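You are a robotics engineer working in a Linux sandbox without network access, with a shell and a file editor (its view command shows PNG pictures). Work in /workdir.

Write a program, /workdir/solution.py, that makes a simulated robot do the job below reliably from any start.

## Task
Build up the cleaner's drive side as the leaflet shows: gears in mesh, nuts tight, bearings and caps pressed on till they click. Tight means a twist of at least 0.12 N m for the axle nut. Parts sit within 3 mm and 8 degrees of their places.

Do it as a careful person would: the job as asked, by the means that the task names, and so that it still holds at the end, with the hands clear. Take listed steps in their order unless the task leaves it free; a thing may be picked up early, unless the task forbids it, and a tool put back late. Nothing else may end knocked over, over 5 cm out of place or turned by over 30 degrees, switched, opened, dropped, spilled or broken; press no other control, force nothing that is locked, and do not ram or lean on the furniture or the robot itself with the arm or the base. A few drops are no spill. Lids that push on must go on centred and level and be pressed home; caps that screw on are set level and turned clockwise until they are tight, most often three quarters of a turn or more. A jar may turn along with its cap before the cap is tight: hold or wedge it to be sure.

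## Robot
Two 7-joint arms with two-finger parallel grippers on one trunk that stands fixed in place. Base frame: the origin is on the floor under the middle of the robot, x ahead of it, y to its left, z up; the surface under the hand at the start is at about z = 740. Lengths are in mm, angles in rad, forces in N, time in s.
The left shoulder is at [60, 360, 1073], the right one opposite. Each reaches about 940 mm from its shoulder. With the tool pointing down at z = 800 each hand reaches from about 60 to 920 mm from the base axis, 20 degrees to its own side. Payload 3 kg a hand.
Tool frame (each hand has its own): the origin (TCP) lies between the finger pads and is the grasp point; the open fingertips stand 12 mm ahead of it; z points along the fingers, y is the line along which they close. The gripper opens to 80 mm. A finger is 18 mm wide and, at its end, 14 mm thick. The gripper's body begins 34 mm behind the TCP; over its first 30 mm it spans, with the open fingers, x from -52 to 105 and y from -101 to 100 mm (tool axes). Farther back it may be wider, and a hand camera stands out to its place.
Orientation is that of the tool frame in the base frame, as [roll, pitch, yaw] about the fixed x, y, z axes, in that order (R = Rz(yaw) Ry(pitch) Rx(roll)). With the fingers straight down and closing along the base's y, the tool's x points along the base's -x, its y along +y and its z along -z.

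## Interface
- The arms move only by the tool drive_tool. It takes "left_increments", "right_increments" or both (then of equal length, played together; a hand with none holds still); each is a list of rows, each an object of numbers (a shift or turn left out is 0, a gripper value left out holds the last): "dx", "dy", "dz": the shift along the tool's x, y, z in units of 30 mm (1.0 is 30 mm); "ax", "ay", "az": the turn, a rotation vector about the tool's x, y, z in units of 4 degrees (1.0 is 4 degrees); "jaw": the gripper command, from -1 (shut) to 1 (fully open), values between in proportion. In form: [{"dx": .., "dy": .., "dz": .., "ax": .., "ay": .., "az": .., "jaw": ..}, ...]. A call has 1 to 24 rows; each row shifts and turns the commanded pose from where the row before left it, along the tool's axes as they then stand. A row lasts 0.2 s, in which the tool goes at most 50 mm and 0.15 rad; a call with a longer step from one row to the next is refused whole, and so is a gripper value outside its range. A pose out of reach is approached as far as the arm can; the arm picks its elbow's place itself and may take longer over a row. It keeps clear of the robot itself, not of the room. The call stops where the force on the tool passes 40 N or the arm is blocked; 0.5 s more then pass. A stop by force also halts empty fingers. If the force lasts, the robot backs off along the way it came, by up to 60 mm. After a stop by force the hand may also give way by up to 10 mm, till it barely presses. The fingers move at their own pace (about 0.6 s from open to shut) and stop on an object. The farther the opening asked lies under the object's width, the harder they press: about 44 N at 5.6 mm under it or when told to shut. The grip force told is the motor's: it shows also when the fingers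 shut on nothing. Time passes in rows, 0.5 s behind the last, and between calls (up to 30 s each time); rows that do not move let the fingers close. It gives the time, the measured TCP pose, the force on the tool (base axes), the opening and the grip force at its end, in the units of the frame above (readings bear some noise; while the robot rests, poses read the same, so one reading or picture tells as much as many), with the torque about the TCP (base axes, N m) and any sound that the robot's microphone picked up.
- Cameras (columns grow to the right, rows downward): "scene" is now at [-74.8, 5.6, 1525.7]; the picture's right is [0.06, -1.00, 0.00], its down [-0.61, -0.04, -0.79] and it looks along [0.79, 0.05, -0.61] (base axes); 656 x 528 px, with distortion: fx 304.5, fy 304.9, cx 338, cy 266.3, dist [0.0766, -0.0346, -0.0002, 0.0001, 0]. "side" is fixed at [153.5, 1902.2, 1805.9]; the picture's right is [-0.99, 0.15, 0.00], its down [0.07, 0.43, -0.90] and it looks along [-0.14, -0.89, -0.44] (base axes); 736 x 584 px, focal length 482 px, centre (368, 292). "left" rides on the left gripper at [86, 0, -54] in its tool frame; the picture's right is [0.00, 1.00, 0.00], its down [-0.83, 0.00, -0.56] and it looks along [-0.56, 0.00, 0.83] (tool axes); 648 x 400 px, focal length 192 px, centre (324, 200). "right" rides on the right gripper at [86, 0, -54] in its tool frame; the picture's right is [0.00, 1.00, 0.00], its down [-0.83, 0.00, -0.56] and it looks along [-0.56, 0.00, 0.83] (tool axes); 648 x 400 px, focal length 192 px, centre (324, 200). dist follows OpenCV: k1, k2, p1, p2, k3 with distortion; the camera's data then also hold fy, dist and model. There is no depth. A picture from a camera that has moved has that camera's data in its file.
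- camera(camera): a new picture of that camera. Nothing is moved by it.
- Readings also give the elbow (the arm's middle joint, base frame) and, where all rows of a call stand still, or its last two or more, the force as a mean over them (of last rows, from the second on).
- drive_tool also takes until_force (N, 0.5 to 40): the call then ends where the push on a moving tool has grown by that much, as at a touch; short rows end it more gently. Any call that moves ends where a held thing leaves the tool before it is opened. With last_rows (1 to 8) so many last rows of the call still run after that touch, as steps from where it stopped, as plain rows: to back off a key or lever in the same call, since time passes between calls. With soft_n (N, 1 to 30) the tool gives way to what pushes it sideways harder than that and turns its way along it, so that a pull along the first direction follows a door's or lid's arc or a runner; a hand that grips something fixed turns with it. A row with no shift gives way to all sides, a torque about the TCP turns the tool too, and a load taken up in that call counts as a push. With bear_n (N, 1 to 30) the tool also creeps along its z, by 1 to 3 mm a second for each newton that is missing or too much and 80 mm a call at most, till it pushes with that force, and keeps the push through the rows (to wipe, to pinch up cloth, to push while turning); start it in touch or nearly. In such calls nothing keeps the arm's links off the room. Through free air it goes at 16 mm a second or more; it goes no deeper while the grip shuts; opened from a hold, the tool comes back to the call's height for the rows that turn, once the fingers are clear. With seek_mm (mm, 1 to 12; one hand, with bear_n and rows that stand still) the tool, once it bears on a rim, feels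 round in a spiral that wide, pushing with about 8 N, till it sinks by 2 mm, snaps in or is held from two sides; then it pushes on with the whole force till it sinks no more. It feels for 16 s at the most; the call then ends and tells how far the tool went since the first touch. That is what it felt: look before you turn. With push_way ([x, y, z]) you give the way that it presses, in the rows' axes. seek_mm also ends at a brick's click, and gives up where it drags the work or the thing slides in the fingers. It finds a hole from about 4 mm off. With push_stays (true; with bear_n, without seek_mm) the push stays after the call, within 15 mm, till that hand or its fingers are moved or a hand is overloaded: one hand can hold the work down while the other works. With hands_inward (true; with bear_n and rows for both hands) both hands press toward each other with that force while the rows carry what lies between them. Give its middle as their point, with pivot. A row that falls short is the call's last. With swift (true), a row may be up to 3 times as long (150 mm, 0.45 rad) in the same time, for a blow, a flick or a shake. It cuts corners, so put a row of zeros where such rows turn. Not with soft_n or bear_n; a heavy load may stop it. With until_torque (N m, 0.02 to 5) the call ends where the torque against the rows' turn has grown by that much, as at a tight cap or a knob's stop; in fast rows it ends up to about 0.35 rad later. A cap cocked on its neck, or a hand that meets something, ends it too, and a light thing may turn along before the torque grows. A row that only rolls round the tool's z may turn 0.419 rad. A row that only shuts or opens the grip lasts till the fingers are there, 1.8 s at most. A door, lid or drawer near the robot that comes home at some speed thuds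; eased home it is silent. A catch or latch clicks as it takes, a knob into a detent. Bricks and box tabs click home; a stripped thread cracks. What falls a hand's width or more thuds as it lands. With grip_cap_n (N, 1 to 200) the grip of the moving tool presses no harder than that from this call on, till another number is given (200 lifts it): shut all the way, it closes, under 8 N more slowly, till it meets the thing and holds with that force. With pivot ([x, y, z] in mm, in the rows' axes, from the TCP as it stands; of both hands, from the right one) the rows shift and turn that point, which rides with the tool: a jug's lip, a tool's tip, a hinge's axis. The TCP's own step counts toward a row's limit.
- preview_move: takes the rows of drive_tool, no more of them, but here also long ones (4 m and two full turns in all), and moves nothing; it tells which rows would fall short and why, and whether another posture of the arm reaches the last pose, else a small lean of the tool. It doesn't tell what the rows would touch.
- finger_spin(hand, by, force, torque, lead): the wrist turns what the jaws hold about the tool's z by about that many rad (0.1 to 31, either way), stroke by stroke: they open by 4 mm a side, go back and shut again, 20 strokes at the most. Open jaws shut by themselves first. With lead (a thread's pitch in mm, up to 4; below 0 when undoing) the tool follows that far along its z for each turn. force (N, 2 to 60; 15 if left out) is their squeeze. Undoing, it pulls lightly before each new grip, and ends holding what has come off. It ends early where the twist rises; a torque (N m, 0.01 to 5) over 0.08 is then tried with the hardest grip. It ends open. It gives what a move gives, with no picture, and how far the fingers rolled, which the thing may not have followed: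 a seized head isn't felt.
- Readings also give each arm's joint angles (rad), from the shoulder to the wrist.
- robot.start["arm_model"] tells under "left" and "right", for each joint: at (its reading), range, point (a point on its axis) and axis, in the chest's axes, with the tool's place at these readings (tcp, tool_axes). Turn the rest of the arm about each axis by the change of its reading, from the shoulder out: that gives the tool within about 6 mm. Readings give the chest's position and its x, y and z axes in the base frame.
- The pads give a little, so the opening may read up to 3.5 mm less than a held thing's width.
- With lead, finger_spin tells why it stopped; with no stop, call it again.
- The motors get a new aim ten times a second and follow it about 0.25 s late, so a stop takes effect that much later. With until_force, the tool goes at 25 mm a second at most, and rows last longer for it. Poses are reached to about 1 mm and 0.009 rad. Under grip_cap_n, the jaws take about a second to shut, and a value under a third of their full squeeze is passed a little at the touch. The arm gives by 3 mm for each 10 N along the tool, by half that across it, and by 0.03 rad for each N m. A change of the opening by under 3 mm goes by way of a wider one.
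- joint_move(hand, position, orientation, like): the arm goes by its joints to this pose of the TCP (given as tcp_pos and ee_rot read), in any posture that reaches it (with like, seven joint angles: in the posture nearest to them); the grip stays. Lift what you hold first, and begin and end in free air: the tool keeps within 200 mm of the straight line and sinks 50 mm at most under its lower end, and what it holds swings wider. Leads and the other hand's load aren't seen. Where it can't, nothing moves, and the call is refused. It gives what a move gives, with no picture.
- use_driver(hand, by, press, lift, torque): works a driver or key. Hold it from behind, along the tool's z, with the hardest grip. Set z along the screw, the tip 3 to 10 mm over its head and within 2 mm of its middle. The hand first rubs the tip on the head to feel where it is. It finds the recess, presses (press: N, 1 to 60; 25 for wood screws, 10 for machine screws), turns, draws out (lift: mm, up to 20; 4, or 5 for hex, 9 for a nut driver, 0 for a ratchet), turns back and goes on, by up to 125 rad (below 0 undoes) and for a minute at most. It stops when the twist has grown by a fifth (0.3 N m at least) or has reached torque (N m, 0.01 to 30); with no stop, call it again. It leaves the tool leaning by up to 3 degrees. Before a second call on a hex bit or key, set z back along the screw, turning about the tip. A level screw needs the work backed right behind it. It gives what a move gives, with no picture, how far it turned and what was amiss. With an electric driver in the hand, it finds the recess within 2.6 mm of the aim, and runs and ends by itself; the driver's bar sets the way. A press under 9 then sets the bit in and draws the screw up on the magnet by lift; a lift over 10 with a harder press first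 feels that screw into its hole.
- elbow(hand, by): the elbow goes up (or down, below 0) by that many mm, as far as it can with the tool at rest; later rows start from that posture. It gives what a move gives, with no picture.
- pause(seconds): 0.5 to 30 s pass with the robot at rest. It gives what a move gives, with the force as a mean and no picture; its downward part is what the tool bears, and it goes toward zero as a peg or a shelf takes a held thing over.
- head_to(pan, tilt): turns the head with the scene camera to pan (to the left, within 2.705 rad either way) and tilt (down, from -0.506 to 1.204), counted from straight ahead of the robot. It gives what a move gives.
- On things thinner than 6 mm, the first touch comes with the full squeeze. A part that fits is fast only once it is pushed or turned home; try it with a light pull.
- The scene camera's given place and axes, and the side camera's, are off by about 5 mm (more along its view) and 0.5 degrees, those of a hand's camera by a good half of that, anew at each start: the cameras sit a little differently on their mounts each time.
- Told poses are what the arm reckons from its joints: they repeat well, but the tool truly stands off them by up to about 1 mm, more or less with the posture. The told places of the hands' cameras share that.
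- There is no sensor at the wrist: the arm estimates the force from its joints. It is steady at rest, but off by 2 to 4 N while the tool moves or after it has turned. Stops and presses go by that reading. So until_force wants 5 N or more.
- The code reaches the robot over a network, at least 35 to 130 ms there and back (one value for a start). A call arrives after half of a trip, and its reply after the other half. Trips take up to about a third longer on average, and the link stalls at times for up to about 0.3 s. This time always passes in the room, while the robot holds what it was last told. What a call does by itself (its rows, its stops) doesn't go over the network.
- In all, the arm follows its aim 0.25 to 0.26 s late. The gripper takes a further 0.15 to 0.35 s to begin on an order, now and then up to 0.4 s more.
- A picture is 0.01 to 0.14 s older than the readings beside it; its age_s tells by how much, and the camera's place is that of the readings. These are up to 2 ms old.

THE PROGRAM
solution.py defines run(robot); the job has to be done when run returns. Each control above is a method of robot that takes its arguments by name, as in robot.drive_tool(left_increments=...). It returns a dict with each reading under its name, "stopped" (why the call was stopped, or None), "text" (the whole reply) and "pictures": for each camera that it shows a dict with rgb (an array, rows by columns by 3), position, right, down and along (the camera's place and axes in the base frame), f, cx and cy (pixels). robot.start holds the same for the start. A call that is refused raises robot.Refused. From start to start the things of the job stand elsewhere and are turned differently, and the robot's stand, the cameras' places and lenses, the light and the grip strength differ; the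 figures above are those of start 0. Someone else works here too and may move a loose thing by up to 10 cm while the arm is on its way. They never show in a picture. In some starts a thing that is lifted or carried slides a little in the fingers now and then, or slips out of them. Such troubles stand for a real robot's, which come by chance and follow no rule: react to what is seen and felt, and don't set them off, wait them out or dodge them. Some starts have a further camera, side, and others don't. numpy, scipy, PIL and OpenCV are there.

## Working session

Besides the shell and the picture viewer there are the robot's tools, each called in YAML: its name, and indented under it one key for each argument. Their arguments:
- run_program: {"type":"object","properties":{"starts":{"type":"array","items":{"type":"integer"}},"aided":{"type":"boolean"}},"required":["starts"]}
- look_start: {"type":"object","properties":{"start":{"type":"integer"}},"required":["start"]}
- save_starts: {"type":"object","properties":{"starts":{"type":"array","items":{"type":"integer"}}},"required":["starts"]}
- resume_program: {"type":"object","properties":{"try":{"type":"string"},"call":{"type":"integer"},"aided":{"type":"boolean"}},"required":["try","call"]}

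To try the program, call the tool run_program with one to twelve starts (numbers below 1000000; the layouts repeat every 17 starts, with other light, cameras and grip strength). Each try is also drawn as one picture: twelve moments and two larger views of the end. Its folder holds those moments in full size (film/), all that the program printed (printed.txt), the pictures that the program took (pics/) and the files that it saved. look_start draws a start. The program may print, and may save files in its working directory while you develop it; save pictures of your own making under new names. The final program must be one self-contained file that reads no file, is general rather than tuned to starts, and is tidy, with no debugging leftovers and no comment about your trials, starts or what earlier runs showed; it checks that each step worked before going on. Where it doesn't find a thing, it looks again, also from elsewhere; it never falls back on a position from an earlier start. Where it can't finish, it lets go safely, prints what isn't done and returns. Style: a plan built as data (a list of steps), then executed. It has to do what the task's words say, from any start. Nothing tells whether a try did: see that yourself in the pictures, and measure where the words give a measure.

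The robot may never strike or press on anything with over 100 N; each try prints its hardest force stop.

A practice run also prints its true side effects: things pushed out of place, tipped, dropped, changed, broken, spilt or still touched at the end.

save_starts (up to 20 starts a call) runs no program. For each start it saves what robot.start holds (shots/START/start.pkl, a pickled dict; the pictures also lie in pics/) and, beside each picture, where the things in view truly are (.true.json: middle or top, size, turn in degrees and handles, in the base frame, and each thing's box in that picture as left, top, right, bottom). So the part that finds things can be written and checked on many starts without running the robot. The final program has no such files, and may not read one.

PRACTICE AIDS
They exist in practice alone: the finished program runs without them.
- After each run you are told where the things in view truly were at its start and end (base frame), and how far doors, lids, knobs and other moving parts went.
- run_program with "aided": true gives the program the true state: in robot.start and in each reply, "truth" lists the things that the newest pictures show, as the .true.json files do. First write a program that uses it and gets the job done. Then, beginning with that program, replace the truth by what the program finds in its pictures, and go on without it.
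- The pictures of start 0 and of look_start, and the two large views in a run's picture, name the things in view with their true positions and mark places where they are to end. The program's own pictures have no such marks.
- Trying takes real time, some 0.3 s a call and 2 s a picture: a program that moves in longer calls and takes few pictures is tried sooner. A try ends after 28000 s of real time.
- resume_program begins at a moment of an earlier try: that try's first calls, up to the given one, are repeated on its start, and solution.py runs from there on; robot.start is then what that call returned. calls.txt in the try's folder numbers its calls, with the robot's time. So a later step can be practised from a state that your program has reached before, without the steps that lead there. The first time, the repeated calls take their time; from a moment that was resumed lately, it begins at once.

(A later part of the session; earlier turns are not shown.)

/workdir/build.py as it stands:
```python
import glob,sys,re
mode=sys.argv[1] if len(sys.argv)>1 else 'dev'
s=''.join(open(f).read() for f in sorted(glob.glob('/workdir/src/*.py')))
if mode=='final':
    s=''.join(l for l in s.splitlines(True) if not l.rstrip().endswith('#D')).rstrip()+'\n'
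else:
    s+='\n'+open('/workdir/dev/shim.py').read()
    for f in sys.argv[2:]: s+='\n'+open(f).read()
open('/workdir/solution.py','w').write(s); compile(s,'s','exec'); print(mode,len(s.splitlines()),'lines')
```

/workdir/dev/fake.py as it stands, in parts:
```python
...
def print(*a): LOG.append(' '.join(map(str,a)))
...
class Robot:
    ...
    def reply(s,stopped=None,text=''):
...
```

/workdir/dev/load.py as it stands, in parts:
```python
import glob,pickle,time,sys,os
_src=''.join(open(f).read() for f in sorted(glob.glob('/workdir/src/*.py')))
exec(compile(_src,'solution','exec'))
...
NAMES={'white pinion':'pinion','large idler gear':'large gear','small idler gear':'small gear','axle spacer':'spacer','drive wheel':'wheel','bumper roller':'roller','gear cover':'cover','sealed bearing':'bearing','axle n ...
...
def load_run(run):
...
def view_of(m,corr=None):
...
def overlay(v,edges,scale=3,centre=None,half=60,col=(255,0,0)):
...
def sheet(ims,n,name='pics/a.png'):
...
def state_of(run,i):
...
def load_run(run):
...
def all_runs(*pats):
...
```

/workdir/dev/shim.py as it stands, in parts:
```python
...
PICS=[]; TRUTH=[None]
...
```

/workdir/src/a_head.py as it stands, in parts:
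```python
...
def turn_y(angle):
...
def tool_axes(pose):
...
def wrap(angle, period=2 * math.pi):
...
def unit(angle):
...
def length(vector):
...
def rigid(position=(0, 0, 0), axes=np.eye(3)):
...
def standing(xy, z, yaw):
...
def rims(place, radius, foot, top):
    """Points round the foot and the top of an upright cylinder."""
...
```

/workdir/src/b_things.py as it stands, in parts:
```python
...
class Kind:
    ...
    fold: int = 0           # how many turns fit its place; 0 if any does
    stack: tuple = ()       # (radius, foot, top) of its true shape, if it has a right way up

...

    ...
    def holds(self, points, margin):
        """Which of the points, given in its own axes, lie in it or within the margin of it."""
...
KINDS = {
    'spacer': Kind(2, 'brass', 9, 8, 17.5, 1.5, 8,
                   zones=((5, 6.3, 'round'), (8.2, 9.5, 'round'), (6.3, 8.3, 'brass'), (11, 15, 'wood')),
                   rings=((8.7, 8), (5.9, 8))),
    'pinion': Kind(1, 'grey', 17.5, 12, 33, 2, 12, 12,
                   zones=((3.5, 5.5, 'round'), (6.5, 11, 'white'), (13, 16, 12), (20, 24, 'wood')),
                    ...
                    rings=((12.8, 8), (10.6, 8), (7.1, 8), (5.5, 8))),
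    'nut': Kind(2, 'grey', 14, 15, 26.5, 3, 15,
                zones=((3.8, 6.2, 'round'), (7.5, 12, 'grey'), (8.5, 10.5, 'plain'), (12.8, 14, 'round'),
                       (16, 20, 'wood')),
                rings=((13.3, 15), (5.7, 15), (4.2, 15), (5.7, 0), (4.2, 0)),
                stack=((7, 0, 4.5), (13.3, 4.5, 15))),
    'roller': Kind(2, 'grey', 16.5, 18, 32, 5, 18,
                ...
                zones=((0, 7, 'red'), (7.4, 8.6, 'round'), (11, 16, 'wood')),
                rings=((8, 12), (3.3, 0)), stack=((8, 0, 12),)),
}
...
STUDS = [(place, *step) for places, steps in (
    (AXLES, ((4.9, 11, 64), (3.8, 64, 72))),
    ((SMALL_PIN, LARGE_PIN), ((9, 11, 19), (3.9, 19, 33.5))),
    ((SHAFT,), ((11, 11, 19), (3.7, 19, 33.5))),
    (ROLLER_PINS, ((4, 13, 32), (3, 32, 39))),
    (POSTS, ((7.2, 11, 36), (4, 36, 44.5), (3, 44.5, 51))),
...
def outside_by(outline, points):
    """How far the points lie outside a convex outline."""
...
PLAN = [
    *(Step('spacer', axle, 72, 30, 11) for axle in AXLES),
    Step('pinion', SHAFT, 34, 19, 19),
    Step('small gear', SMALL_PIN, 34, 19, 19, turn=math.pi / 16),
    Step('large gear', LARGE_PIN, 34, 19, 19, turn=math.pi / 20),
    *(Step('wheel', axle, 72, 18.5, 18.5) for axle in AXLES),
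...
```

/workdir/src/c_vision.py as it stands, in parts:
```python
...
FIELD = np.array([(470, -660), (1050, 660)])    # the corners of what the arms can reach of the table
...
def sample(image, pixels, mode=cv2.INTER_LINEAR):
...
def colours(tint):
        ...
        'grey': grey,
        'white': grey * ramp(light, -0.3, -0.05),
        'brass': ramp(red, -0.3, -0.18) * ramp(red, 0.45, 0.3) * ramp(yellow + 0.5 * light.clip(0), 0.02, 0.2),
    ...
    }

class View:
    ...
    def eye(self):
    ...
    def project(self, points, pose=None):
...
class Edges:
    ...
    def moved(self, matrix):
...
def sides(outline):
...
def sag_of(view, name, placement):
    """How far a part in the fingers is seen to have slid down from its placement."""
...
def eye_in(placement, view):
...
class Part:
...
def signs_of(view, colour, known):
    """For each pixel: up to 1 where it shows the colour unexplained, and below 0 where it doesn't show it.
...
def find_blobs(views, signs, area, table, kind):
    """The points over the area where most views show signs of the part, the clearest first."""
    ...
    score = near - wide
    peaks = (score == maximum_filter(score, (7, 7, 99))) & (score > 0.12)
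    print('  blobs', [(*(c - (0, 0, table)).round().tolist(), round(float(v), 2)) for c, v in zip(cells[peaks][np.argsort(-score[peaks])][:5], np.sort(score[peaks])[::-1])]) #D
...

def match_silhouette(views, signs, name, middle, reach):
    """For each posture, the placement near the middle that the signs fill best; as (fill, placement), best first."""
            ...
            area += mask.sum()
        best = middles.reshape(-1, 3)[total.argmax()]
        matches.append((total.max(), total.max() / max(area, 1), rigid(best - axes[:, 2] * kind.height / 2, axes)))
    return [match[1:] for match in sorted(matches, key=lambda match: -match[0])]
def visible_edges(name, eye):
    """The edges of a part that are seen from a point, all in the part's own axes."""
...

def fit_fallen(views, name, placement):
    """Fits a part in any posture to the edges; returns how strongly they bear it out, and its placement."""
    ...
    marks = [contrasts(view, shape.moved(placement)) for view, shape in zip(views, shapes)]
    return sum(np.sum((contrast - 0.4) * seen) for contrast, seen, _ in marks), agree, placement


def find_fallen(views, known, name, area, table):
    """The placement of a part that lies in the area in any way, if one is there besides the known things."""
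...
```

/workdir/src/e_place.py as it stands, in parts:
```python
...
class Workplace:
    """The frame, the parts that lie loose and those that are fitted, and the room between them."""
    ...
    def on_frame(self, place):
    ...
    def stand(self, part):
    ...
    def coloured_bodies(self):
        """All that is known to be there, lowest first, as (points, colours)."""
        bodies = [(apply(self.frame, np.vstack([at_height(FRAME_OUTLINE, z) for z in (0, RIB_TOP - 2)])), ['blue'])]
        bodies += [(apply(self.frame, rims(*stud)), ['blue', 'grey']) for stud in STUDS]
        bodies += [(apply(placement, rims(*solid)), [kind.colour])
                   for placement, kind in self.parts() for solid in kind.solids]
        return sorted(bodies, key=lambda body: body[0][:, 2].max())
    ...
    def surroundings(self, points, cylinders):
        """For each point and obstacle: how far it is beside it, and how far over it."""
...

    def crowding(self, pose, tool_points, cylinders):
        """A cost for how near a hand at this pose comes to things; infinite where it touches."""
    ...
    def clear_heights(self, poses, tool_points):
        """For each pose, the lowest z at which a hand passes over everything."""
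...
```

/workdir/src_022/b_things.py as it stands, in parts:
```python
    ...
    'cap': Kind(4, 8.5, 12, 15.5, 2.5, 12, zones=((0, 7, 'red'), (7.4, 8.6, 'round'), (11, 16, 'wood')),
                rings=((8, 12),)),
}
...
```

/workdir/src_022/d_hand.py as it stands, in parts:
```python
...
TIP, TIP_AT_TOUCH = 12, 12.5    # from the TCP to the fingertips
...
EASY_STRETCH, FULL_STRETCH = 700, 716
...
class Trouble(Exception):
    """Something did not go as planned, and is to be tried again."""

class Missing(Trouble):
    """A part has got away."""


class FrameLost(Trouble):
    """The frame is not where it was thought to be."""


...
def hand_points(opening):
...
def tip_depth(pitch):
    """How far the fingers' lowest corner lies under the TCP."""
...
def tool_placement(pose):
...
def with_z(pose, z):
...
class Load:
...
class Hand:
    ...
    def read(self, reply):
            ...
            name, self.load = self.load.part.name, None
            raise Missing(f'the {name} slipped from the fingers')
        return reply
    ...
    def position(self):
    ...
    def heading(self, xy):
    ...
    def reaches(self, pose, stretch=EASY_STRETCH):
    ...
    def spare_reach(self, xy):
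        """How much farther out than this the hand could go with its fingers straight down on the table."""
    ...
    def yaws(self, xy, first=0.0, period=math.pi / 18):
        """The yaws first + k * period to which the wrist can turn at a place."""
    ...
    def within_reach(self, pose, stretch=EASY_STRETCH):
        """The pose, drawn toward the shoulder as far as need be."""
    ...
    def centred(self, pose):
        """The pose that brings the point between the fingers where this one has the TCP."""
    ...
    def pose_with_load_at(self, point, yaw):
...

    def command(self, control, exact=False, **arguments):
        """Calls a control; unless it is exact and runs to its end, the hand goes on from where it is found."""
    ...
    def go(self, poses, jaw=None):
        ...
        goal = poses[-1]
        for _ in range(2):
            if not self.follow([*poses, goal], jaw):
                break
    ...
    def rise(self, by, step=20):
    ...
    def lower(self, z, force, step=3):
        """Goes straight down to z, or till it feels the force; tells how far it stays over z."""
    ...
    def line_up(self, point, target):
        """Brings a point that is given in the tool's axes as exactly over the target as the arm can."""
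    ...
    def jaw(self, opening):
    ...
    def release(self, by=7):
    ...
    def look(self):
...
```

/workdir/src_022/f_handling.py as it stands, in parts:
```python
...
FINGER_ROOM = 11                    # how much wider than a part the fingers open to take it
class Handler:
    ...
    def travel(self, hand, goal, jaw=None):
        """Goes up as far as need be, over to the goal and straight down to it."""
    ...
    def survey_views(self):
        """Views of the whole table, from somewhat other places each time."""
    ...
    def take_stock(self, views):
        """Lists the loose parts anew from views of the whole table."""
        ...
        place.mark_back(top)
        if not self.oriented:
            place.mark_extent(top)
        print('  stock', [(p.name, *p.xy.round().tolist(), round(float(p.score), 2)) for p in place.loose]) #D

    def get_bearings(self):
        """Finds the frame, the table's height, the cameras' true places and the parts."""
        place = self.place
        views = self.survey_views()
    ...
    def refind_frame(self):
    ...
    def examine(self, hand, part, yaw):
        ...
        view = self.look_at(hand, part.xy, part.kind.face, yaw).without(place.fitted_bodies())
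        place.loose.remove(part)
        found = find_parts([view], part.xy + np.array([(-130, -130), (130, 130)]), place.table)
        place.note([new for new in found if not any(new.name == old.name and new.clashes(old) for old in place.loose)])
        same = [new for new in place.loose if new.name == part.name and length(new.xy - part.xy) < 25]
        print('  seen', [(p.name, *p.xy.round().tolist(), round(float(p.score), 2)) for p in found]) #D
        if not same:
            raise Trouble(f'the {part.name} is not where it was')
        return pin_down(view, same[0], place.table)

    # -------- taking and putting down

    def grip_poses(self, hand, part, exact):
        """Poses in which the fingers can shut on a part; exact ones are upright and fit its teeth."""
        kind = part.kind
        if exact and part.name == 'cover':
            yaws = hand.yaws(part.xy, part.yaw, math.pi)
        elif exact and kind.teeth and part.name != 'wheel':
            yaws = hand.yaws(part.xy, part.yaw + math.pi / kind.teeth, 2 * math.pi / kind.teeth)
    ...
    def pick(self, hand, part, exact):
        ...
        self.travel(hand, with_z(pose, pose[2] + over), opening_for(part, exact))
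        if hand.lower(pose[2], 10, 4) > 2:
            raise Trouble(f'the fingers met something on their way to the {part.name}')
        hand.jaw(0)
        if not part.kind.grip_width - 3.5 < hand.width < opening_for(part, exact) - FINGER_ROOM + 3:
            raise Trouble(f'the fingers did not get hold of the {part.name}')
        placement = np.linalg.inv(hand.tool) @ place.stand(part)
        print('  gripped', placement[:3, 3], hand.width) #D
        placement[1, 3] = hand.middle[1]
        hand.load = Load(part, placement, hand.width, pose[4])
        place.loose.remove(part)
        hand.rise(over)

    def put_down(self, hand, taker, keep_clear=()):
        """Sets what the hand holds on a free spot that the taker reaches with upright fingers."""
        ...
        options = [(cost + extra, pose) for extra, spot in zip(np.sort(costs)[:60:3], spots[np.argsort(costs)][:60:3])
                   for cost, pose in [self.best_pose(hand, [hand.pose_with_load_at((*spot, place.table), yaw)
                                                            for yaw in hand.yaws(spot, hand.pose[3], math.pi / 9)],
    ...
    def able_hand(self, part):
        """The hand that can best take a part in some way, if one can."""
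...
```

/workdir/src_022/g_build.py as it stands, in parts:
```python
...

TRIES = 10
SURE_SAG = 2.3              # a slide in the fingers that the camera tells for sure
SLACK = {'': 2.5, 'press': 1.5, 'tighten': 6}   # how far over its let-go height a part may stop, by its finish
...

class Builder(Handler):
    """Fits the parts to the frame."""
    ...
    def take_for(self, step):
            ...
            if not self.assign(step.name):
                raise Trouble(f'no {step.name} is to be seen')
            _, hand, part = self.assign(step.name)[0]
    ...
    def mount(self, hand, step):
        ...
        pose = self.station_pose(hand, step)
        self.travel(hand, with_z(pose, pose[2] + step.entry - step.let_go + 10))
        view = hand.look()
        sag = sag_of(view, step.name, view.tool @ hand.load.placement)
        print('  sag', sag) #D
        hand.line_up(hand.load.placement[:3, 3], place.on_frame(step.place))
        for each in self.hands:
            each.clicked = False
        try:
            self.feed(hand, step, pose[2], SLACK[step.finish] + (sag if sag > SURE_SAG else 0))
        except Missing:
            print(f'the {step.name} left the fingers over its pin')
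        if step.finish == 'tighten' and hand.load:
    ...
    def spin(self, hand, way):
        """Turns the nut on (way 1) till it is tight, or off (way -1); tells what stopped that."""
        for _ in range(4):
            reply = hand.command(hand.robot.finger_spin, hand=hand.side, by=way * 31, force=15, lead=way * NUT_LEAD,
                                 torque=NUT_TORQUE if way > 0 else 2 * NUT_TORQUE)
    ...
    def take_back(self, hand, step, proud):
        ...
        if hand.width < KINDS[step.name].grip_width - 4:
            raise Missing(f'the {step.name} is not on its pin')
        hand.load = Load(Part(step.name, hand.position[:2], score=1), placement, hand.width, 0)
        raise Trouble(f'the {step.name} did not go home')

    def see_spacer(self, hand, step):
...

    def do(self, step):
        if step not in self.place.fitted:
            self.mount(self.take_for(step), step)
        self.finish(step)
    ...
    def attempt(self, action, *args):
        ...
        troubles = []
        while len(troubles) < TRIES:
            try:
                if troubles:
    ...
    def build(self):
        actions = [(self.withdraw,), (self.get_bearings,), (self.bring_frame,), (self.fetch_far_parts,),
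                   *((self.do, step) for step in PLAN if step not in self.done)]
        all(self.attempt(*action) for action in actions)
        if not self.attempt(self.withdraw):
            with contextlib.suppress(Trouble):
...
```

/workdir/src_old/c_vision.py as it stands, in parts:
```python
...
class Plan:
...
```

```bash
cd /workdir && python3 - <<'E'
import re
def sub(p,a,b,n=1):
    s=open(p).read(); assert s.count(a)>=1,(p,a); open(p,'w').write(s.replace(a,b) if n==0 else s.replace(a,b,n))
B,C,D,E_,F,G=('src/'+n for n in('b_things.py','c_vision.py','d_hand.py','e_place.py','f_handling.py','g_build.py'))
sub(B,"'nut': Kind(2, 'grey'","'nut': Kind(2, 'black'")
sub(C,"""        'white': grey""","""        'black': ramp(red + yellow, -0.05, -0.12) * ramp(red, -0.25, -0.17) * ramp(light, -0.3, -0.6),
        'white': grey""")
s=open(C).read()
i=s.index("def find_fallen(")
s=s[:i]+'''def find_posture(views, signs, name, middle, table):
    """The placement of a part that lies in any way round about a point, if one does."""
    kind = KINDS[name]
    for reach in (12 + kind.radius / 3, 4 + kind.radius / 10):
        matches = match_silhouette(views, signs, name, middle, reach, table)
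        fill, best = matches[0]
        middle = apply(best, np.array([0, 0, kind.height / 2]))
    flipped = [placement for _, placement in matches if kind.stack and placement[:3, 2] @ best[:3, 2] < 0]
    fits = [fit_fallen(views, name, placement, table) for placement in [best, *flipped[:1]]]
    print('  fallen', name, middle - (0, 0, table), best[:3, 2], 'fill', round(float(fill), 2), [(round(float(s)), round(float(a), 2), apply(p, np.array([0, 0, kind.height / 2 - 0])).round(1).tolist(), p[:3, 2].round(2).tolist()) for s, a, p in fits]) #D
    _, agree, placement = max(fits, key=lambda result: result[0])
    return placement if fill > 0.2 and agree > 0.4 else None

'''
open(C,'w').write(s)
sub(C,"def match_silhouette(views, signs, name, middle, reach):","def match_silhouette(views, signs, name, middle, reach, table):")
sub(C,"""        best = middles.reshape(-1, 3)[total.argmax()]
""","""        sunk = table - middles[..., 2] - (np.vstack(bodies) @ axes[2]).min()
        total = total - 0.1 * area * (sunk - 1).clip(0)
        best = middles.reshape(-1, 3)[total.argmax()]
""")
sub(C,"def fit_fallen(views, name, placement):","def fit_fallen(views, name, placement, table):")
sub(C,"""    return sum(np.sum((contrast - 0.4) * seen) for contrast, seen, _ in marks), agree, placement
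""","""    sunk = table - min(apply(placement, rims(*solid))[:, 2].min() for solid in KINDS[name].solids)
    return sum(np.sum((contrast - 0.4) * seen) for contrast, seen, _ in marks) - 25 * max(0, sunk - 1), agree, placement
""")
sub(C,"maximum_filter(score, (7, 7, 99))","maximum_filter(score, 7)")

sub(D,'''class Missing(Trouble):
    """A part has got away."""
''','''class Missing(Trouble):
    """A part has got away, or is not as it should be; it was last known to be near xy."""

    def __init__(self, text, name, xy):
        super().__init__(f'the {name} {text}')
        self.name, self.xy = name, xy
''')
sub(D,"raise Missing(f'the {name} slipped from the fingers')","raise Missing('slipped from the fingers', name, self.position[:2])")
sub(D,'''    def command(self, control''','''    def pose_to_set_down(self, spot, yaw):
        pose = with_z(self.pose_with_load_at((*spot, 0), yaw), 0)
        return with_z(pose, self.table - apply(tool_placement(pose), self.points())[:, 2].min())

    def command(self, control''')

sub(E_,'''        bodies += [(apply(self.frame, rims(*stud)), ['blue', 'grey']) for stud in STUDS]
        bodies += [(apply(placement, rims(*solid)), [kind.colour])
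''','''        bodies += [(apply(self.frame, rims(*stud)), ['blue', *shades]) for stud in STUDS]
        bodies += [(apply(placement, rims(*solid)), shades if kind.colour in shades else [kind.colour])
''')
sub(E_,'''as (points, colours)."""
''','''as (points, colours)."""
        shades = ['grey', 'black']
''')
sub(E_,'''    def crowding(self''','''    def could_rest(self, point, kind):
        """Whether a part could lie with its middle at this point."""
        beside, over = self.surroundings(point[None], self.cylinders())
        held_up = point[2] - self.table < kind.radius + 8 or np.any(np.maximum(beside, over) < kind.radius + 8)
        return held_up and outside_by(self.extent, point[:2]) < 80 and point[0] < np.interp(point[1], *self.back)

    def stands_free(self, part):
        beside, _ = self.surroundings(apply(self.stand(part), part.kind.hull), self.cylinders())
        return beside.min() > 8

    def crowding(self''')

sub(F,'''        if hand.lower(pose[2], 10, 4) > 2:
            raise Trouble(f'the fingers met something on their way to the {part.name}')
        hand.jaw(0)
        if not part.kind.grip_width - 3.5 < hand.width < opening_for(part, exact) - FINGER_ROOM + 3:
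            raise Trouble(f'the fingers did not get hold of the {part.name}')
        placement = np.linalg.inv(hand.tool) @ place.stand(part)
        print('  gripped', placement[:3, 3], hand.width) #D
        placement[1, 3] = hand.middle[1]
        hand.load = Load(part, placement, hand.width, pose[4])
        place.loose.remove(part)
        hand.rise(over)
''','''        place.loose.remove(part)
        self.grip(hand, part, place.stand(part), pose, pose[4], 2)
        hand.rise(over)

    def grip(self, hand, part, placement, pose, level_pitch, short):
        """Lowers the open fingers to the pose, or that short of it, and shuts them on the part."""
        widest = hand.width - FINGER_ROOM + 3
        if hand.lower(pose[2], 10, 4) > short:
            raise Missing('was in the way of the fingers', part.name, part.xy)
        hand.jaw(0)
        if not part.kind.grip_width - 3.5 < hand.width < widest:
            raise Missing('did not come between the fingers', part.name, part.xy)
        placement = np.linalg.inv(hand.tool) @ placement
        print('  gripped', placement[:3, 3], hand.width) #D
        placement[1, 3] = hand.middle[1]
        hand.load = Load(part, placement, hand.width, level_pitch)
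''')
sub(F,"[hand.pose_with_load_at((*spot, place.table), yaw)","[hand.pose_to_set_down(spot, yaw)")

open('src/f_retrieve.py','w').write('''
# ------------------------------------------------------------------ getting back what has fallen

LEANS = np.radians([-48, -40, -30, -15, 0, 15, 30])
WIDE_LOOK = 120             # height of the TCP for a first look round


class Retriever(Handler):
    """Finds a part wherever and however it has come to lie, and stands it upright on the table."""

    def views_round(self, xy, height):
        """Slanting views of a place from all sides."""
        hand, views = max(self.hands, key=lambda hand: hand.spare_reach(xy)), []
        for turn in sorted((1, 0.5, 0, -0.5), reverse=hand.sign * (hand.pose[3] - hand.heading(xy)) < -0.8):
            pose = hand.within_reach([*xy, self.place.table + height, hand.heading(xy) - hand.sign * turn * math.pi, 0])
            self.travel(hand, with_z(pose, max(pose[2], *self.place.clear_heights([pose], hand_points(80)))), 80)
            views.append(hand.look())
        return views

    def inspect(self, name, point):
        """The placement of a part that lies round about the point, if one does."""
        place, kind = self.place, KINDS[name]
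        views, known = self.views_round(point[:2], point[2] - place.table + 1.5 * kind.radius + 35), place.coloured_bodies()
        signs = [signs_of(view, kind.colour, known) for view in views]
        blobs = find_blobs(views, signs, point[:2] + np.array([(-60, -60), (60, 60)]), place.table, kind)
        middle = next((blob for blob in blobs if place.could_rest(blob, kind)), point)
        return find_posture(views, signs, name, middle, place.table)

    def search(self, name, xy):
        """Looks for a part round the place where it was lost, then over the whole table."""
        place, kind = self.place, KINDS[name]
        for near in (True, False)[xy is None:]:
            views = self.views_round(xy, WIDE_LOOK + kind.radius) if near else sum(self.survey_views().values(), [])
            area, known = xy + np.array([(-170, -170), (170, 170)]) if near else FIELD, place.coloured_bodies()
            blobs = find_blobs(views, [signs_of(view, kind.colour, known) for view in views], area, place.table, kind)
            for blob in [blob for blob in blobs if place.could_rest(blob, kind)][:2]:
                if (placement := self.inspect(name, blob)) is not None:
                    return placement
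        return None

    def fallen_grips(self, hand, part, placement, opening):
        """The ways to take a fallen part, as (cost, pose, the pitch that then stands it most nearly upright)."""
        kind, axis = part.kind, placement[:3, 2]
        spot = apply(placement, np.array([0, 0, (kind.grip_low + kind.height) / 2 - 1]))
        lines = placement[:2, [2, 0] if part.name == 'cover' else [2]]
        points, cylinders = hand_points(opening), self.place.cylinders()
        for yaw in hand.yaws(spot[:2], math.atan2(*lines[::-1, -1])):
            askew = abs(unit(yaw + math.pi / 2) @ lines).max()
            for pitch, aside, past in itertools.product(LEANS if askew < 0.3 else [], (0, -4, 4), (7, 4, 1, -2)):
                pose = np.array([*spot, yaw, pitch])
                pose = hand.centred(pose - (*tool_axes(pose) @ (aside, 0, TIP - past), 0, 0))
                if not hand.reaches(pose, FULL_STRETCH) or kind.holds(
                        apply(np.linalg.inv(placement) @ tool_placement(pose), points), 1.5).any():
                    continue
                tilts = abs(wrap(math.atan2(axis[:2] @ unit(yaw), axis[2]) + pitch - LEANS))
                yield (self.place.crowding(pose, points, cylinders) + 400 * max(tilts.min(), 0.2) + 300 * askew
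                       + 50 * abs(pitch) + 5 * abs(aside) + 3 * (7 - past) ** 2, pose, LEANS[tilts.argmin()])

    def pick_fallen(self, part, placement):
        opening = part.kind.grip_width + FINGER_ROOM + 2
        options = [(*grip, hand) for hand in self.hands for grip in self.fallen_grips(hand, part, placement, opening)]
        cost, pose, level_pitch, hand = min(options, key=lambda option: option[0], default=[math.inf] * 4)
        print('  pick fallen', cost, pose, level_pitch) #D
        if cost == math.inf:
            raise Trouble(f'there is no room to take the fallen {part.name}')
        top = apply(placement, part.kind.hull)[:, 2].max()
        self.travel(hand, with_z(pose, top + tip_depth(pose[4]) + 6), opening)
        self.grip(hand, part, placement, pose, level_pitch, 6)
        return hand

    def retrieve(self, name, xy):
        """Tells whether the part now stands upright and free on the table."""
        placement = self.search(name, xy)
        for _ in range(5):
            if placement is None:
                break
            part = Part(name, placement[:2, 3], yaw_of(placement), 1)
            if placement[2, 2] > 0.9 and self.place.stands_free(part):
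                self.place.loose.append(part)
                return True
            hand = self.pick_fallen(part, placement)
            self.put_down(hand, hand)
            xy = self.place.loose.pop().xy
            placement = self.inspect(name, at_height(xy, self.place.table + part.kind.height / 2))
            if placement is None:
                placement = self.search(name, xy)
        return False

''')

sub(G,"class Builder(Handler):","class Builder(Retriever):")
sub(G,"TRIES = 10\n","TRIES, PATIENCE = 10, 3600  # how often a step is tried, and till what time\n")
sub(G,"raise Trouble(f'no {step.name} is to be seen')","raise Missing('is not to be seen', step.name, None)")
sub(G,'''        self.travel(hand, with_z(pose, pose[2] + step.entry - step.let_go + 10))
        view = hand.look()
        sag = sag_of(view, step.name, view.tool @ hand.load.placement)
        print('  sag', sag) #D
        hand.line_up(hand.load.placement[:3, 3], place.on_frame(step.place))
        for each in self.hands:
            each.clicked = False
        try:
            self.feed(hand, step, pose[2], SLACK[step.finish] + (sag if sag > SURE_SAG else 0))
        except Missing:
''','''        self.travel(hand, with_z(pose, pose[2] + step.entry - step.let_go + 10))
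        view = hand.look()
        sag = sag_of(view, step.name, view.tool @ hand.load.placement)
        print('  sag', sag) #D
        for each in self.hands:
            each.clicked = False
        try:
            hand.line_up(hand.load.placement[:3, 3], place.on_frame(step.place))
            self.feed(hand, step, pose[2], SLACK[step.finish] + (sag if sag > SURE_SAG else 0))
        except Missing:
''')
sub(G,"for _ in range(4):\n            reply = hand.command","for _ in range(2):\n            reply = hand.command")
sub(G,"""            raise Missing(f'the {step.name} is not on its pin')
        hand.load = Load(Part(step.name, hand.position[:2], score=1), placement, hand.width, 0)
        raise Trouble(f'the {step.name} did not go home')
""","""            raise Missing('is not on its pin', step.name, hand.position[:2])
        hand.load = Load(Part(step.name, hand.position[:2], score=1), placement, hand.width, 0)
        self.free_hands()
        raise Missing('did not go home', step.name, self.place.loose.pop().xy)
""")
sub(G,"""            raise Missing(f'the {step.name} is not on its pin')
        self.take_back""","""            raise Missing('is not on its pin', step.name, hand.position[:2])
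        self.take_back""")
sub(G,'''        if not self.oriented:
            return
        if isinstance(troubles[-1], FrameLost):
            self.refind_frame()
        elif isinstance(troubles[-1], Missing) or len(troubles) > 2:
            self.take_stock(self.survey_views())
''','''        trouble = troubles[-1]
        if isinstance(trouble, FrameLost) and self.oriented:
            self.refind_frame()
        elif isinstance(trouble, Missing):
            if not self.retrieve(trouble.name, trouble.xy):
                self.take_stock(self.survey_views())
        elif len(troubles) > 2 and self.oriented:
            self.take_stock(self.survey_views())
''')
sub(G,'''        while len(troubles) < TRIES:
''','''        while len(troubles) < (TRIES if max(hand.reply['clock'] for hand in self.hands) < PATIENCE else 2):
''')
sub(G,'''        actions = [(self.withdraw,), (self.get_bearings,), (self.bring_frame,), (self.fetch_far_parts,),
                   *((self.do, step) for step in PLAN if step not in self.done)]
        all(self.attempt(*action) for action in actions)
''','''        if all(map(self.attempt, (self.withdraw, self.get_bearings, self.bring_frame))):
            self.attempt(self.fetch_far_parts)
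            for step in PLAN:
                if step not in self.done and not self.attempt(self.do, step):
                    break
''')
sub(G,'''    def do(self, step):
        if step not in self.place.fitted:''','''    def do(self, step):
        self.free_hands()
        if step not in self.place.fitted:''') if False else None
E
cat > dev/t2.py <<'E'
# find_posture on the injected drops of earlier runs
exec(open('/workdir/dev/load.py').read())
def place_of(m):
    P=Workplace(); P.table=m['table']; P.frame=m['frame']; P.loose=[Part(*p) for p in m['loose']]; P.fitted=[PLAN[i] for i in m['fitted']]; return P
ims=[]
for run in all_runs('022'):
    M=load_run(run); I=[i for i,m in enumerate(M) if m['who']=='look_at<drop' and not m['load']]
    names=[l.split(' [')[0][6:] for l in open(f'/workdir/runs/{run}/log.txt') if l.startswith('TRUTH')]
    for k,name in zip(range(0,len(I),4),names):
        if name not in('nut','cap'): continue
        ms=[M[i] for i in I[k:k+4]]; V=[view_of(m) for m in ms]; P=place_of(ms[0])
        c=np.mean([v.eye[:2] for v in V],0); t0=time.time(); K=P.coloured_bodies()
        print('==',run,name,[(t['centre'],t['tilt']) for t in ms[0]['truth'] or [] if NAMES.get(t['name'])==name and length(t['centre'][:2]-c)<130])
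        S=[signs_of(v,KINDS[name].colour,K) for v in V]
        b=find_blobs(V,S,c+np.array([(-120,-120),(120,120)]),P.table,KINDS[name])
        pl=find_posture(V,S,name,b[0],P.table)
E
python3 dev/t2.py 2>&1 | cut -c1-260
```

```text
== 022_start219 nut [([765.0, -295.0, 750.0], 28)]
  blobs [(770.0, -297.0, 4.0, 0.67), (701.0, -345.0, 4.0, 0.28), (749.0, -222.0, 46.0, 0.24), (860.0, -114.0, 79.0, 0.19), (722.0, -165.0, 43.0, 0.17)]
  fallen nut [ 765.61 -297.97   14.42] [-0.19  0.68 -0.71] fill 0.32 [(181, 0.53, [765.6, -298.4, 755.0], [-0.04, 0.49, -0.87]), (189, 0.73, [765.2, -296.5, 750.2], [0.0, -0.47, 0.88])]
== 022_start220 cap [([830.0, -308.0, 746.0], 0)]
  blobs [(807.0, -349.0, 4.0, 1.11), (828.0, -307.0, 7.0, 0.42), (786.0, -325.0, 79.0, 0.2), (888.0, -370.0, 79.0, 0.18), (801.0, -310.0, 79.0, 0.17)]
  fallen cap [ 806.   -348.62    5.85] [ 0.  0. -1.] fill 0.85 [(64, 0.69, [806.3, -349.7, 744.7], [0.02, -0.01, -1.0]), (61, 0.8, [806.3, -349.8, 744.3], [-0.02, -0.0, 1.0])]
== 022_start220 cap []
  blobs [(727.0, 201.0, 52.0, 1.1), (610.0, 231.0, 7.0, 0.41), (754.0, 75.0, 70.0, 0.12), (664.0, 312.0, 73.0, 0.12)]
  fallen cap [726.99 201.87  51.39] [-0.07 -0.96 -0.26] fill 0.83 [(95, 0.72, [727.4, 202.1, 788.9], [-0.11, -0.99, -0.11]), (98, 0.63, [727.3, 200.5, 790.3], [0.12, 0.98, -0.13])]
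== 022_start225 nut [([793.0, -298.0, 747.0], 180)]
  blobs [(793.0, -295.0, 4.0, 0.71), (694.0, -334.0, 4.0, 0.25), (736.0, -226.0, 70.0, 0.2), (691.0, -166.0, 28.0, 0.17), (751.0, -100.0, 25.0, 0.16)]
  fallen nut [ 793.78 -299.74   12.33] [ 0.    0.5  -0.87] fill 0.29 [(83, 0.51, [793.6, -302.1, 750.1], [0.01, 0.49, -0.87]), (68, 0.73, [793.8, -299.3, 744.0], [0.04, -0.13, 0.99])]
== 022_start225 nut [([727.0, -205.0, 812.0], 0), ([804.0, -286.0, 747.0], 180)]
  blobs [(805.0, -281.0, 4.0, 0.71), (694.0, -335.0, 4.0, 0.27), (736.0, -221.0, 76.0, 0.23), (700.0, -224.0, 43.0, 0.17), (769.0, -95.0, 70.0, 0.16)]
  fallen nut [ 805.38 -286.25   12.33] [-0.43  0.25 -0.87] fill 0.33 [(100, 0.5, [806.5, -287.5, 750.8], [-0.4, 0.27, -0.87]), (64, 0.62, [804.3, -285.8, 745.2], [0.12, -0.2, 0.97])]
```

```bash
cd /workdir && cat > dev/t4.py <<'E'
exec(open('/workdir/dev/load.py').read())
ims=[]
M=load_run('022_start225')
for i,c,up in ((54,(793,-298),0),(56,(793,-298),0),(66,(793,-298),0),(147,(804,-286),0),(41,(729,-380),1),(47,(729,-380),1),(53,(729,-380),1),(26,(729,-380),1)):
    v=view_of(M[i]); pl=standing(c,740,0) if up else rigid((*c,755),turn_y(math.pi))
    s=signs_of(v,'black',[]); e=[visible_edges('nut',eye_in(pl,v)).moved(pl)]
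    v.rgb=(v.rgb*1.6).clip(0,255); ims.append(cv2.resize(overlay(v,e,8,(*c,747),24),(250,250),interpolation=cv2.INTER_AREA))
    v.rgb=np.dstack([(s+.6)/1.6*255]*3); ims.append(cv2.resize(overlay(v,e,8,(*c,747),24),(250,250),interpolation=cv2.INTER_AREA))
sheet(ims,4)
E
python3 dev/t4.py
```

```text
(no output)
```

View /workdir/pics/a.png

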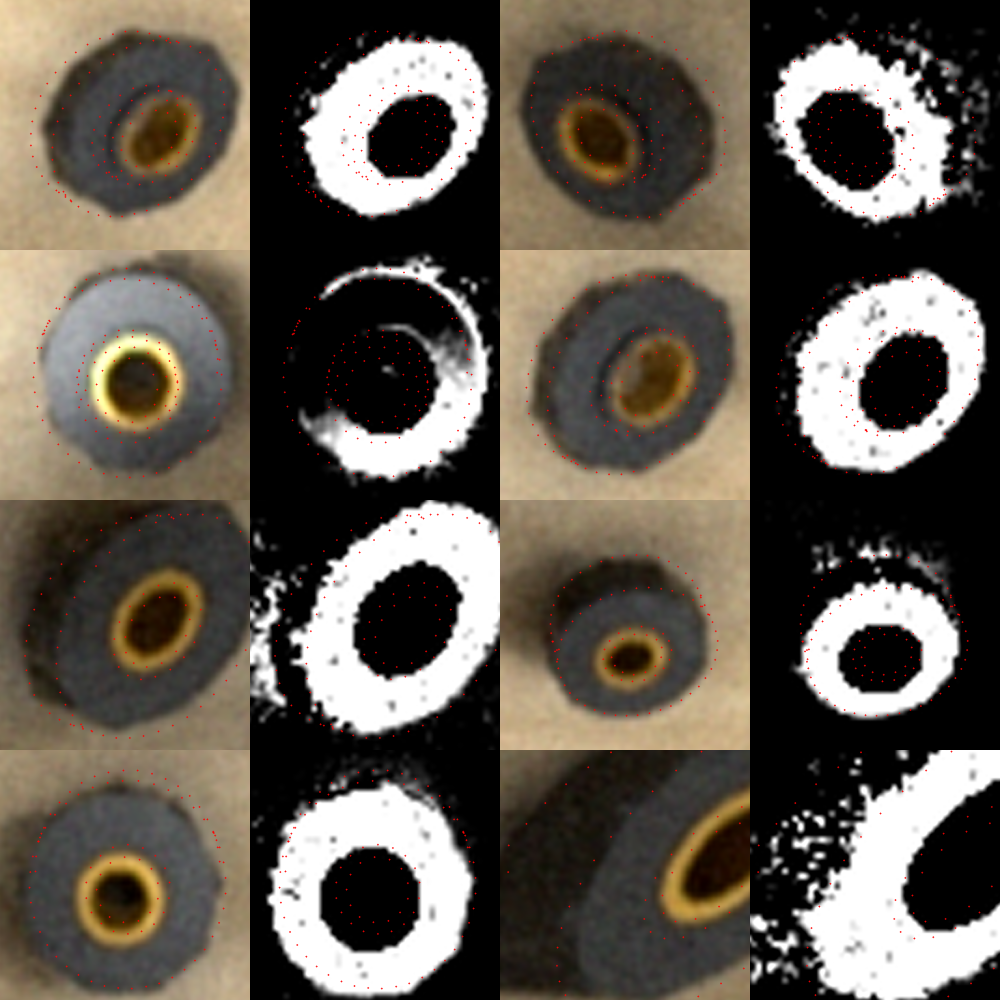

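```bash
cd /workdir && cat > dev/ed.py <<'E'
def sub(p,a,b,n=1):
    s=open(p).read(); assert s.count(a)>=1,(p,a); open(p,'w').write(s.replace(a,b) if n==0 else s.replace(a,b,n))
A,B,C,D,E_,F,R,G=('/workdir/src/'+n for n in('a_head.py','b_things.py','c_vision.py','d_hand.py','e_place.py','f_handling.py','f_retrieve.py','g_build.py'))
E
python3 - <<'E'
exec(open('/workdir/dev/ed.py').read())
sub(C,"""        'black': ramp(red + yellow, -0.05, -0.12) * ramp(red, -0.25, -0.17) * ramp(light, -0.3, -0.6),
""","""        'black': ramp(red, -0.25, -0.17) * ramp(light + 5 * (red + yellow).clip(-0.14, 0), -0.9, -1.2),
""")
sub(B,"(13.3, 4.5, 15))","(13, 4.5, 15))")
sub(B,"rings=((13.3, 15), (5.7","rings=((13, 15), (5.7")
sub(C,"""    flipped = [placement for _, placement in matches if kind.stack and placement[:3, 2] @ best[:3, 2] < 0]
    fits = [fit_fallen(views, name, placement, table) for placement in [best, *flipped[:1]]]
""","""    axes = np.array([placement[:3, 2] for _, placement in matches])
    rivals = {0, np.argmax(axes[:, 2] > 0.99)}
    if kind.stack:
        rivals |= {np.argmax(axes @ axes[0] < -0.8), np.argmin(axes[:, 2])}
    fits = [fit_fallen(views, name, matches[rival][1], table) for rival in sorted(rivals)]
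""")
E
python3 dev/t2.py 2>&1 | grep -v blobs| cut -c1-330
```

```text
== 022_start219 nut [([765.0, -295.0, 750.0], 28)]
  fallen nut [ 765.37 -296.8     9.76] [-0.   -0.5   0.87] fill 0.62 [(178, 0.65, [765.1, -296.6, 750.3], [0.02, -0.46, 0.89]), (173, 0.53, [765.2, -297.9, 754.9], [-0.02, 0.4, -0.92]), (110, 0.47, [765.3, -296.7, 748.9], [-0.01, 0.18, 0.98]), (130, 0.42, [765.2, -296.1, 752.6], [0.03, -0.17, -0.98])]
== 022_start220 cap [([830.0, -308.0, 746.0], 0)]
  fallen cap [ 806.   -348.62    5.85] [ 0.  0. -1.] fill 0.85 [(64, 0.69, [806.3, -349.7, 744.7], [0.02, -0.01, -1.0]), (61, 0.8, [806.3, -349.8, 744.3], [-0.02, -0.0, 1.0])]
== 022_start220 cap []
  fallen cap [726.99 201.87  51.39] [-0.07 -0.96 -0.26] fill 0.83 [(95, 0.72, [727.4, 202.1, 788.9], [-0.11, -0.99, -0.11]), (98, 0.63, [727.3, 200.5, 790.3], [0.12, 0.98, -0.13]), (70, 0.46, [727.4, 201.5, 788.3], [-0.0, -0.08, 1.0]), (65, 0.44, [727.1, 200.8, 789.3], [0.09, 0.05, -1.0])]
== 022_start225 nut [([793.0, -298.0, 747.0], 180)]
  fallen nut [ 793.73 -299.92    8.17] [ 0.  0. -1.] fill 0.63 [(193, 0.67, [793.6, -299.2, 748.8], [0.03, -0.01, -1.0]), (93, 0.77, [793.7, -299.1, 744.6], [0.05, -0.04, 1.0])]
== 022_start225 nut [([727.0, -205.0, 812.0], 0), ([804.0, -286.0, 747.0], 180)]
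  fallen nut [ 804.7  -283.67    9.58] [-0.43 -0.25  0.87] fill 0.59 [(95, 0.72, [804.7, -285.7, 745.0], [-0.08, -0.05, 1.0]), (114, 0.71, [804.4, -285.9, 745.0], [0.0, -0.01, 1.0]), (191, 0.63, [804.5, -286.1, 749.0], [0.03, 0.01, -1.0]), (194, 0.65, [804.6, -286.0, 749.1], [-0.02, -0.03, -1.0])]
```

```bash
cd /workdir && python3 - <<'E'
exec(open('/workdir/dev/ed.py').read())
sub(B,"rings=((8, 12), (3.3, 0)), stack=((8, 0, 12),)),","rings=((8, 12),)),")
sub(B,"of its true shape, if it has a right way up","of its true shape, if that is not the same both ways up")
sub(C,"""def find_posture(views""",'''def open_end_down(views, placement):
    """A cap's placement, turned over if need be so that its foot is the end with the dark hole."""
    height, evidence = KINDS['cap'].height, 0
    for view, (z, way) in itertools.product(views, ((0, -1), (height, 1))):
        toward = eye_in(placement, view) - (0, 0, z)
        rings = at_height(np.multiply.outer((1, 2, 5.5, 6.5), unit(np.arange(12) * math.pi / 6)), z)
        light = sample(view.tint, view.project(apply(placement, rings)))[..., 2].mean(1)
        print('   end', z, round(way * toward[2] / length(toward), 2), light) #D
        evidence -= way * max(0, way * toward[2] / length(toward) - 0.2) * (light @ (-0.5, -0.5, 0.5, 0.5) - 0.12)
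    return placement if evidence >= 0 else placement @ rigid((0, 0, height), turn_y(math.pi))


def find_posture(views''')
sub(C,"""    return placement if fill > 0.2 and agree > 0.4 else None
""","""    if fill < 0.2 or agree < 0.4:
        return None
    return open_end_down(views, placement) if name == 'cap' else placement
""")
E
cat > dev/drop2.py <<'E'
# drops parts on purpose and lets the program retrieve them (aided, to log the truth)
import random
def spy(robot):
    cam=robot.camera
    class R:
        def __getattr__(s,k): return getattr(robot,k)
        def camera(s,**a):
            r=cam(**a); TRUTH[0]=r.get('truth'); return r
    return R()
TRIES=4
def truth(name,xy,r=130):
    return [(t['centre'],t['tilt']) for t in (TRUTH[0] or []) if name.split()[-1] in t['name'] and name[:5] in t['name'] and length(np.array(t['centre'][:2])-xy)<r]
_inspect=Retriever.inspect
def inspect(self,name,point):
    pl=_inspect(self,name,point)
    print('INSPECT',name,'pics to',len(PICS)-1,point.round(),'->',None if pl is None else (apply(pl,np.array([0,0,KINDS[name].height/2])).round(1),round(math.degrees(math.acos(np.clip(pl[2,2],-1,1))))),'truth',truth(name,point[:2],40))
    return pl
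Retriever.inspect=inspect
def run(robot):
    seed=int(abs(robot.start['right_tcp_pos'][0]*977+robot.start['left_tcp_pos'][1]*131+robot.start['pictures']['scene']['f']*1e4))
    RND=random.Random(seed); built=RND.random()<BUILT
    b=Builder(spy(robot)); P=b.place
    if not all(b.attempt(a) for a in (b.withdraw,b.get_bearings,b.bring_frame)): return
    if built:
        for step in PLAN[:7]:
            if not b.attempt(b.do,step): return
    names=list(LATE if built else EARLY); RND.shuffle(names); res=[]
    for name in names:
        if max(h.reply['clock'] for h in b.hands)>LIMIT: break
        done=[]
        def drop():
            if done: return
            parts=[p for p in P.loose if p.name==name and b.able_hand(p) and max(h.spare_reach(p.xy) for h in b.hands)>0]
            if not parts: return
            part=RND.choice(parts); hand=b.able_hand(part); b.pick(hand,part,False)
            for _ in range(200):
                xy=P.on_frame((RND.uniform(-200,200),RND.uniform(-80,80)))
                pitch=RND.choice([0,-0.8] if name in('cap','nut','roller') else [0,0,-0.3])
                pose=np.array([*xy,0,hand.heading(xy)-hand.sign*math.pi,pitch])
                pose[2]=max(P.clear_heights([pose],hand.points())[0],P.table+RND.uniform(40,85)+hand.load.placement[2,3])
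                if hand.reaches(pose): break
            b.travel(hand,pose); hand.release(14); done.append(xy); print('DROP',name,xy.round(),round(pose[2]-P.table),pitch)
            raise Missing('was dropped',name,xy)
        n=sum(p.name==name for p in P.loose); t=max(h.reply['clock'] for h in b.hands)
        ok=b.attempt(drop); b.attempt(b.free_hands)
        if done:
            ok=sum(p.name==name for p in P.loose)>=n
            res.append(f"{name}:{'ok' if ok else 'LOST'}:{max(h.reply['clock'] for h in b.hands)-t:.0f}"); print('RESULT',res[-1])
    b.attempt(b.withdraw); builtins.print('built' if built else 'bare',*res)
BUILT=0.4; LIMIT=1300
EARLY=['spacer','pinion','small gear','large gear','wheel','wheel','cover','nut','nut','cap','cap','cap','roller','bearing']
LATE=['bearing','bearing','nut','nut','roller','roller','cover','cap','cap','cap','cap']
E
cat > dev/t5.py <<'E'
# planning of grips for the fallen parts of run 022
exec(open('/workdir/dev/load.py').read())
for run in all_runs('022'):
    M=load_run(run); I=[i for i,m in enumerate(M) if m['who']=='look_at<drop' and not m['load']]
    names=[l.split(' [')[0][6:] for l in open(f'/workdir/runs/{run}/log.txt') if l.startswith('TRUTH')]
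    for k,name in list(zip(range(0,len(I),4),names))[-1:]:
        ms=[M[i] for i in I[k:k+4]]; V=[view_of(m) for m in ms]; b=state_of(run,-1); P=b.place; m=ms[0]
        P.frame=m['frame']; P.loose=[Part(*p) for p in m['loose']]; P.fitted=[PLAN[i] for i in m['fitted']]
        c=np.mean([v.eye[:2] for v in V],0); K=P.coloured_bodies()
        S=[signs_of(v,KINDS[name].colour,K) for v in V]
        bl=[x for x in find_blobs(V,S,c+np.array([(-120,-120),(120,120)]),P.table,KINDS[name]) if P.could_rest(x,KINDS[name])]
        pl=find_posture(V,S,name,bl[0],P.table); t0=time.time()
        part=Part(name,pl[:2,3],yaw_of(pl),1)
        o=[(*g,h.side) for h in b.hands for g in b.fallen_grips(h,part,pl,KINDS[name].grip_width+13)]
        ok=[x for x in o if x[0]<math.inf]; best=min(o,key=lambda x:x[0])
        print('PLAN',run,name,len(bl),'free',P.stands_free(part),len(o),len(ok),round(best[0]) if ok else None,best[1][:3],np.degrees(best[1][3:]),math.degrees(best[2]),best[3],round(time.time()-t0,1))
E
python3 dev/t5.py 2>&1 | grep -E "PLAN|Error|line| end " | cut -c1-200; python3 dev/fake.py 'range(0,3)'
```

```text
PLAN 022_start218 pinion 13 free False 1356 77 490 [763.33 -36.81 774.71] [120.46   0.  ] 0.0 right 1.5
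PLAN 022_start219 nut 9 free False 180 60 118 [ 764.39 -300.89  755.78] [92.72  0.  ] -29.999999999999996 right 0.3
   end 0 -0.24 [-0.31 -0.39 -0.54 -0.6 ]
   end 12 0.16 [-1.4  -1.36 -1.16 -1.09]
   end 0 0.0 [-0.61 -0.6  -0.56 -0.53]
   end 12 -0.09 [-0.56 -0.61 -0.75 -0.74]
   end 0 -0.2 [-0.1  -0.11 -0.35 -0.41]
   end 12 0.12 [-1.49 -1.5  -1.3  -1.1 ]
   end 0 -0.44 [-0.44 -0.5  -0.68 -0.71]
   end 12 0.37 [-0.48 -0.49 -0.98 -0.99]
PLAN 022_start220 cap 3 free False 81 10 696 [727.84 204.25 804.37] [83.16  0.  ] -48.00000000000001 left 0.1
PLAN 022_start225 nut 9 free True 852 257 923 [ 803.71 -286.27  753.64] [109.77   0.  ] -48.00000000000001 right 1.1
PLAN 022_start229 wheel 2 free False 25 25 208 [ 773.22 -129.39  795.48] [-30.16   0.  ] 14.999999999999998 right 0.6
0 R The drive side is built up. picks 24 t 805 carry [25. 51. 84.] hits 0 [] [] 15
1 R The drive side is built up. picks 25 t 820 carry [25. 51. 82.] hits 0 [] [] 17
2 R The drive side is built up. picks 23 t 802 carry [25. 60. 84.] hits 0 [] [] 14
```

```bash
cd /workdir && python3 build.py dev dev/drop2.py
```

```text
dev 2071 lines
```

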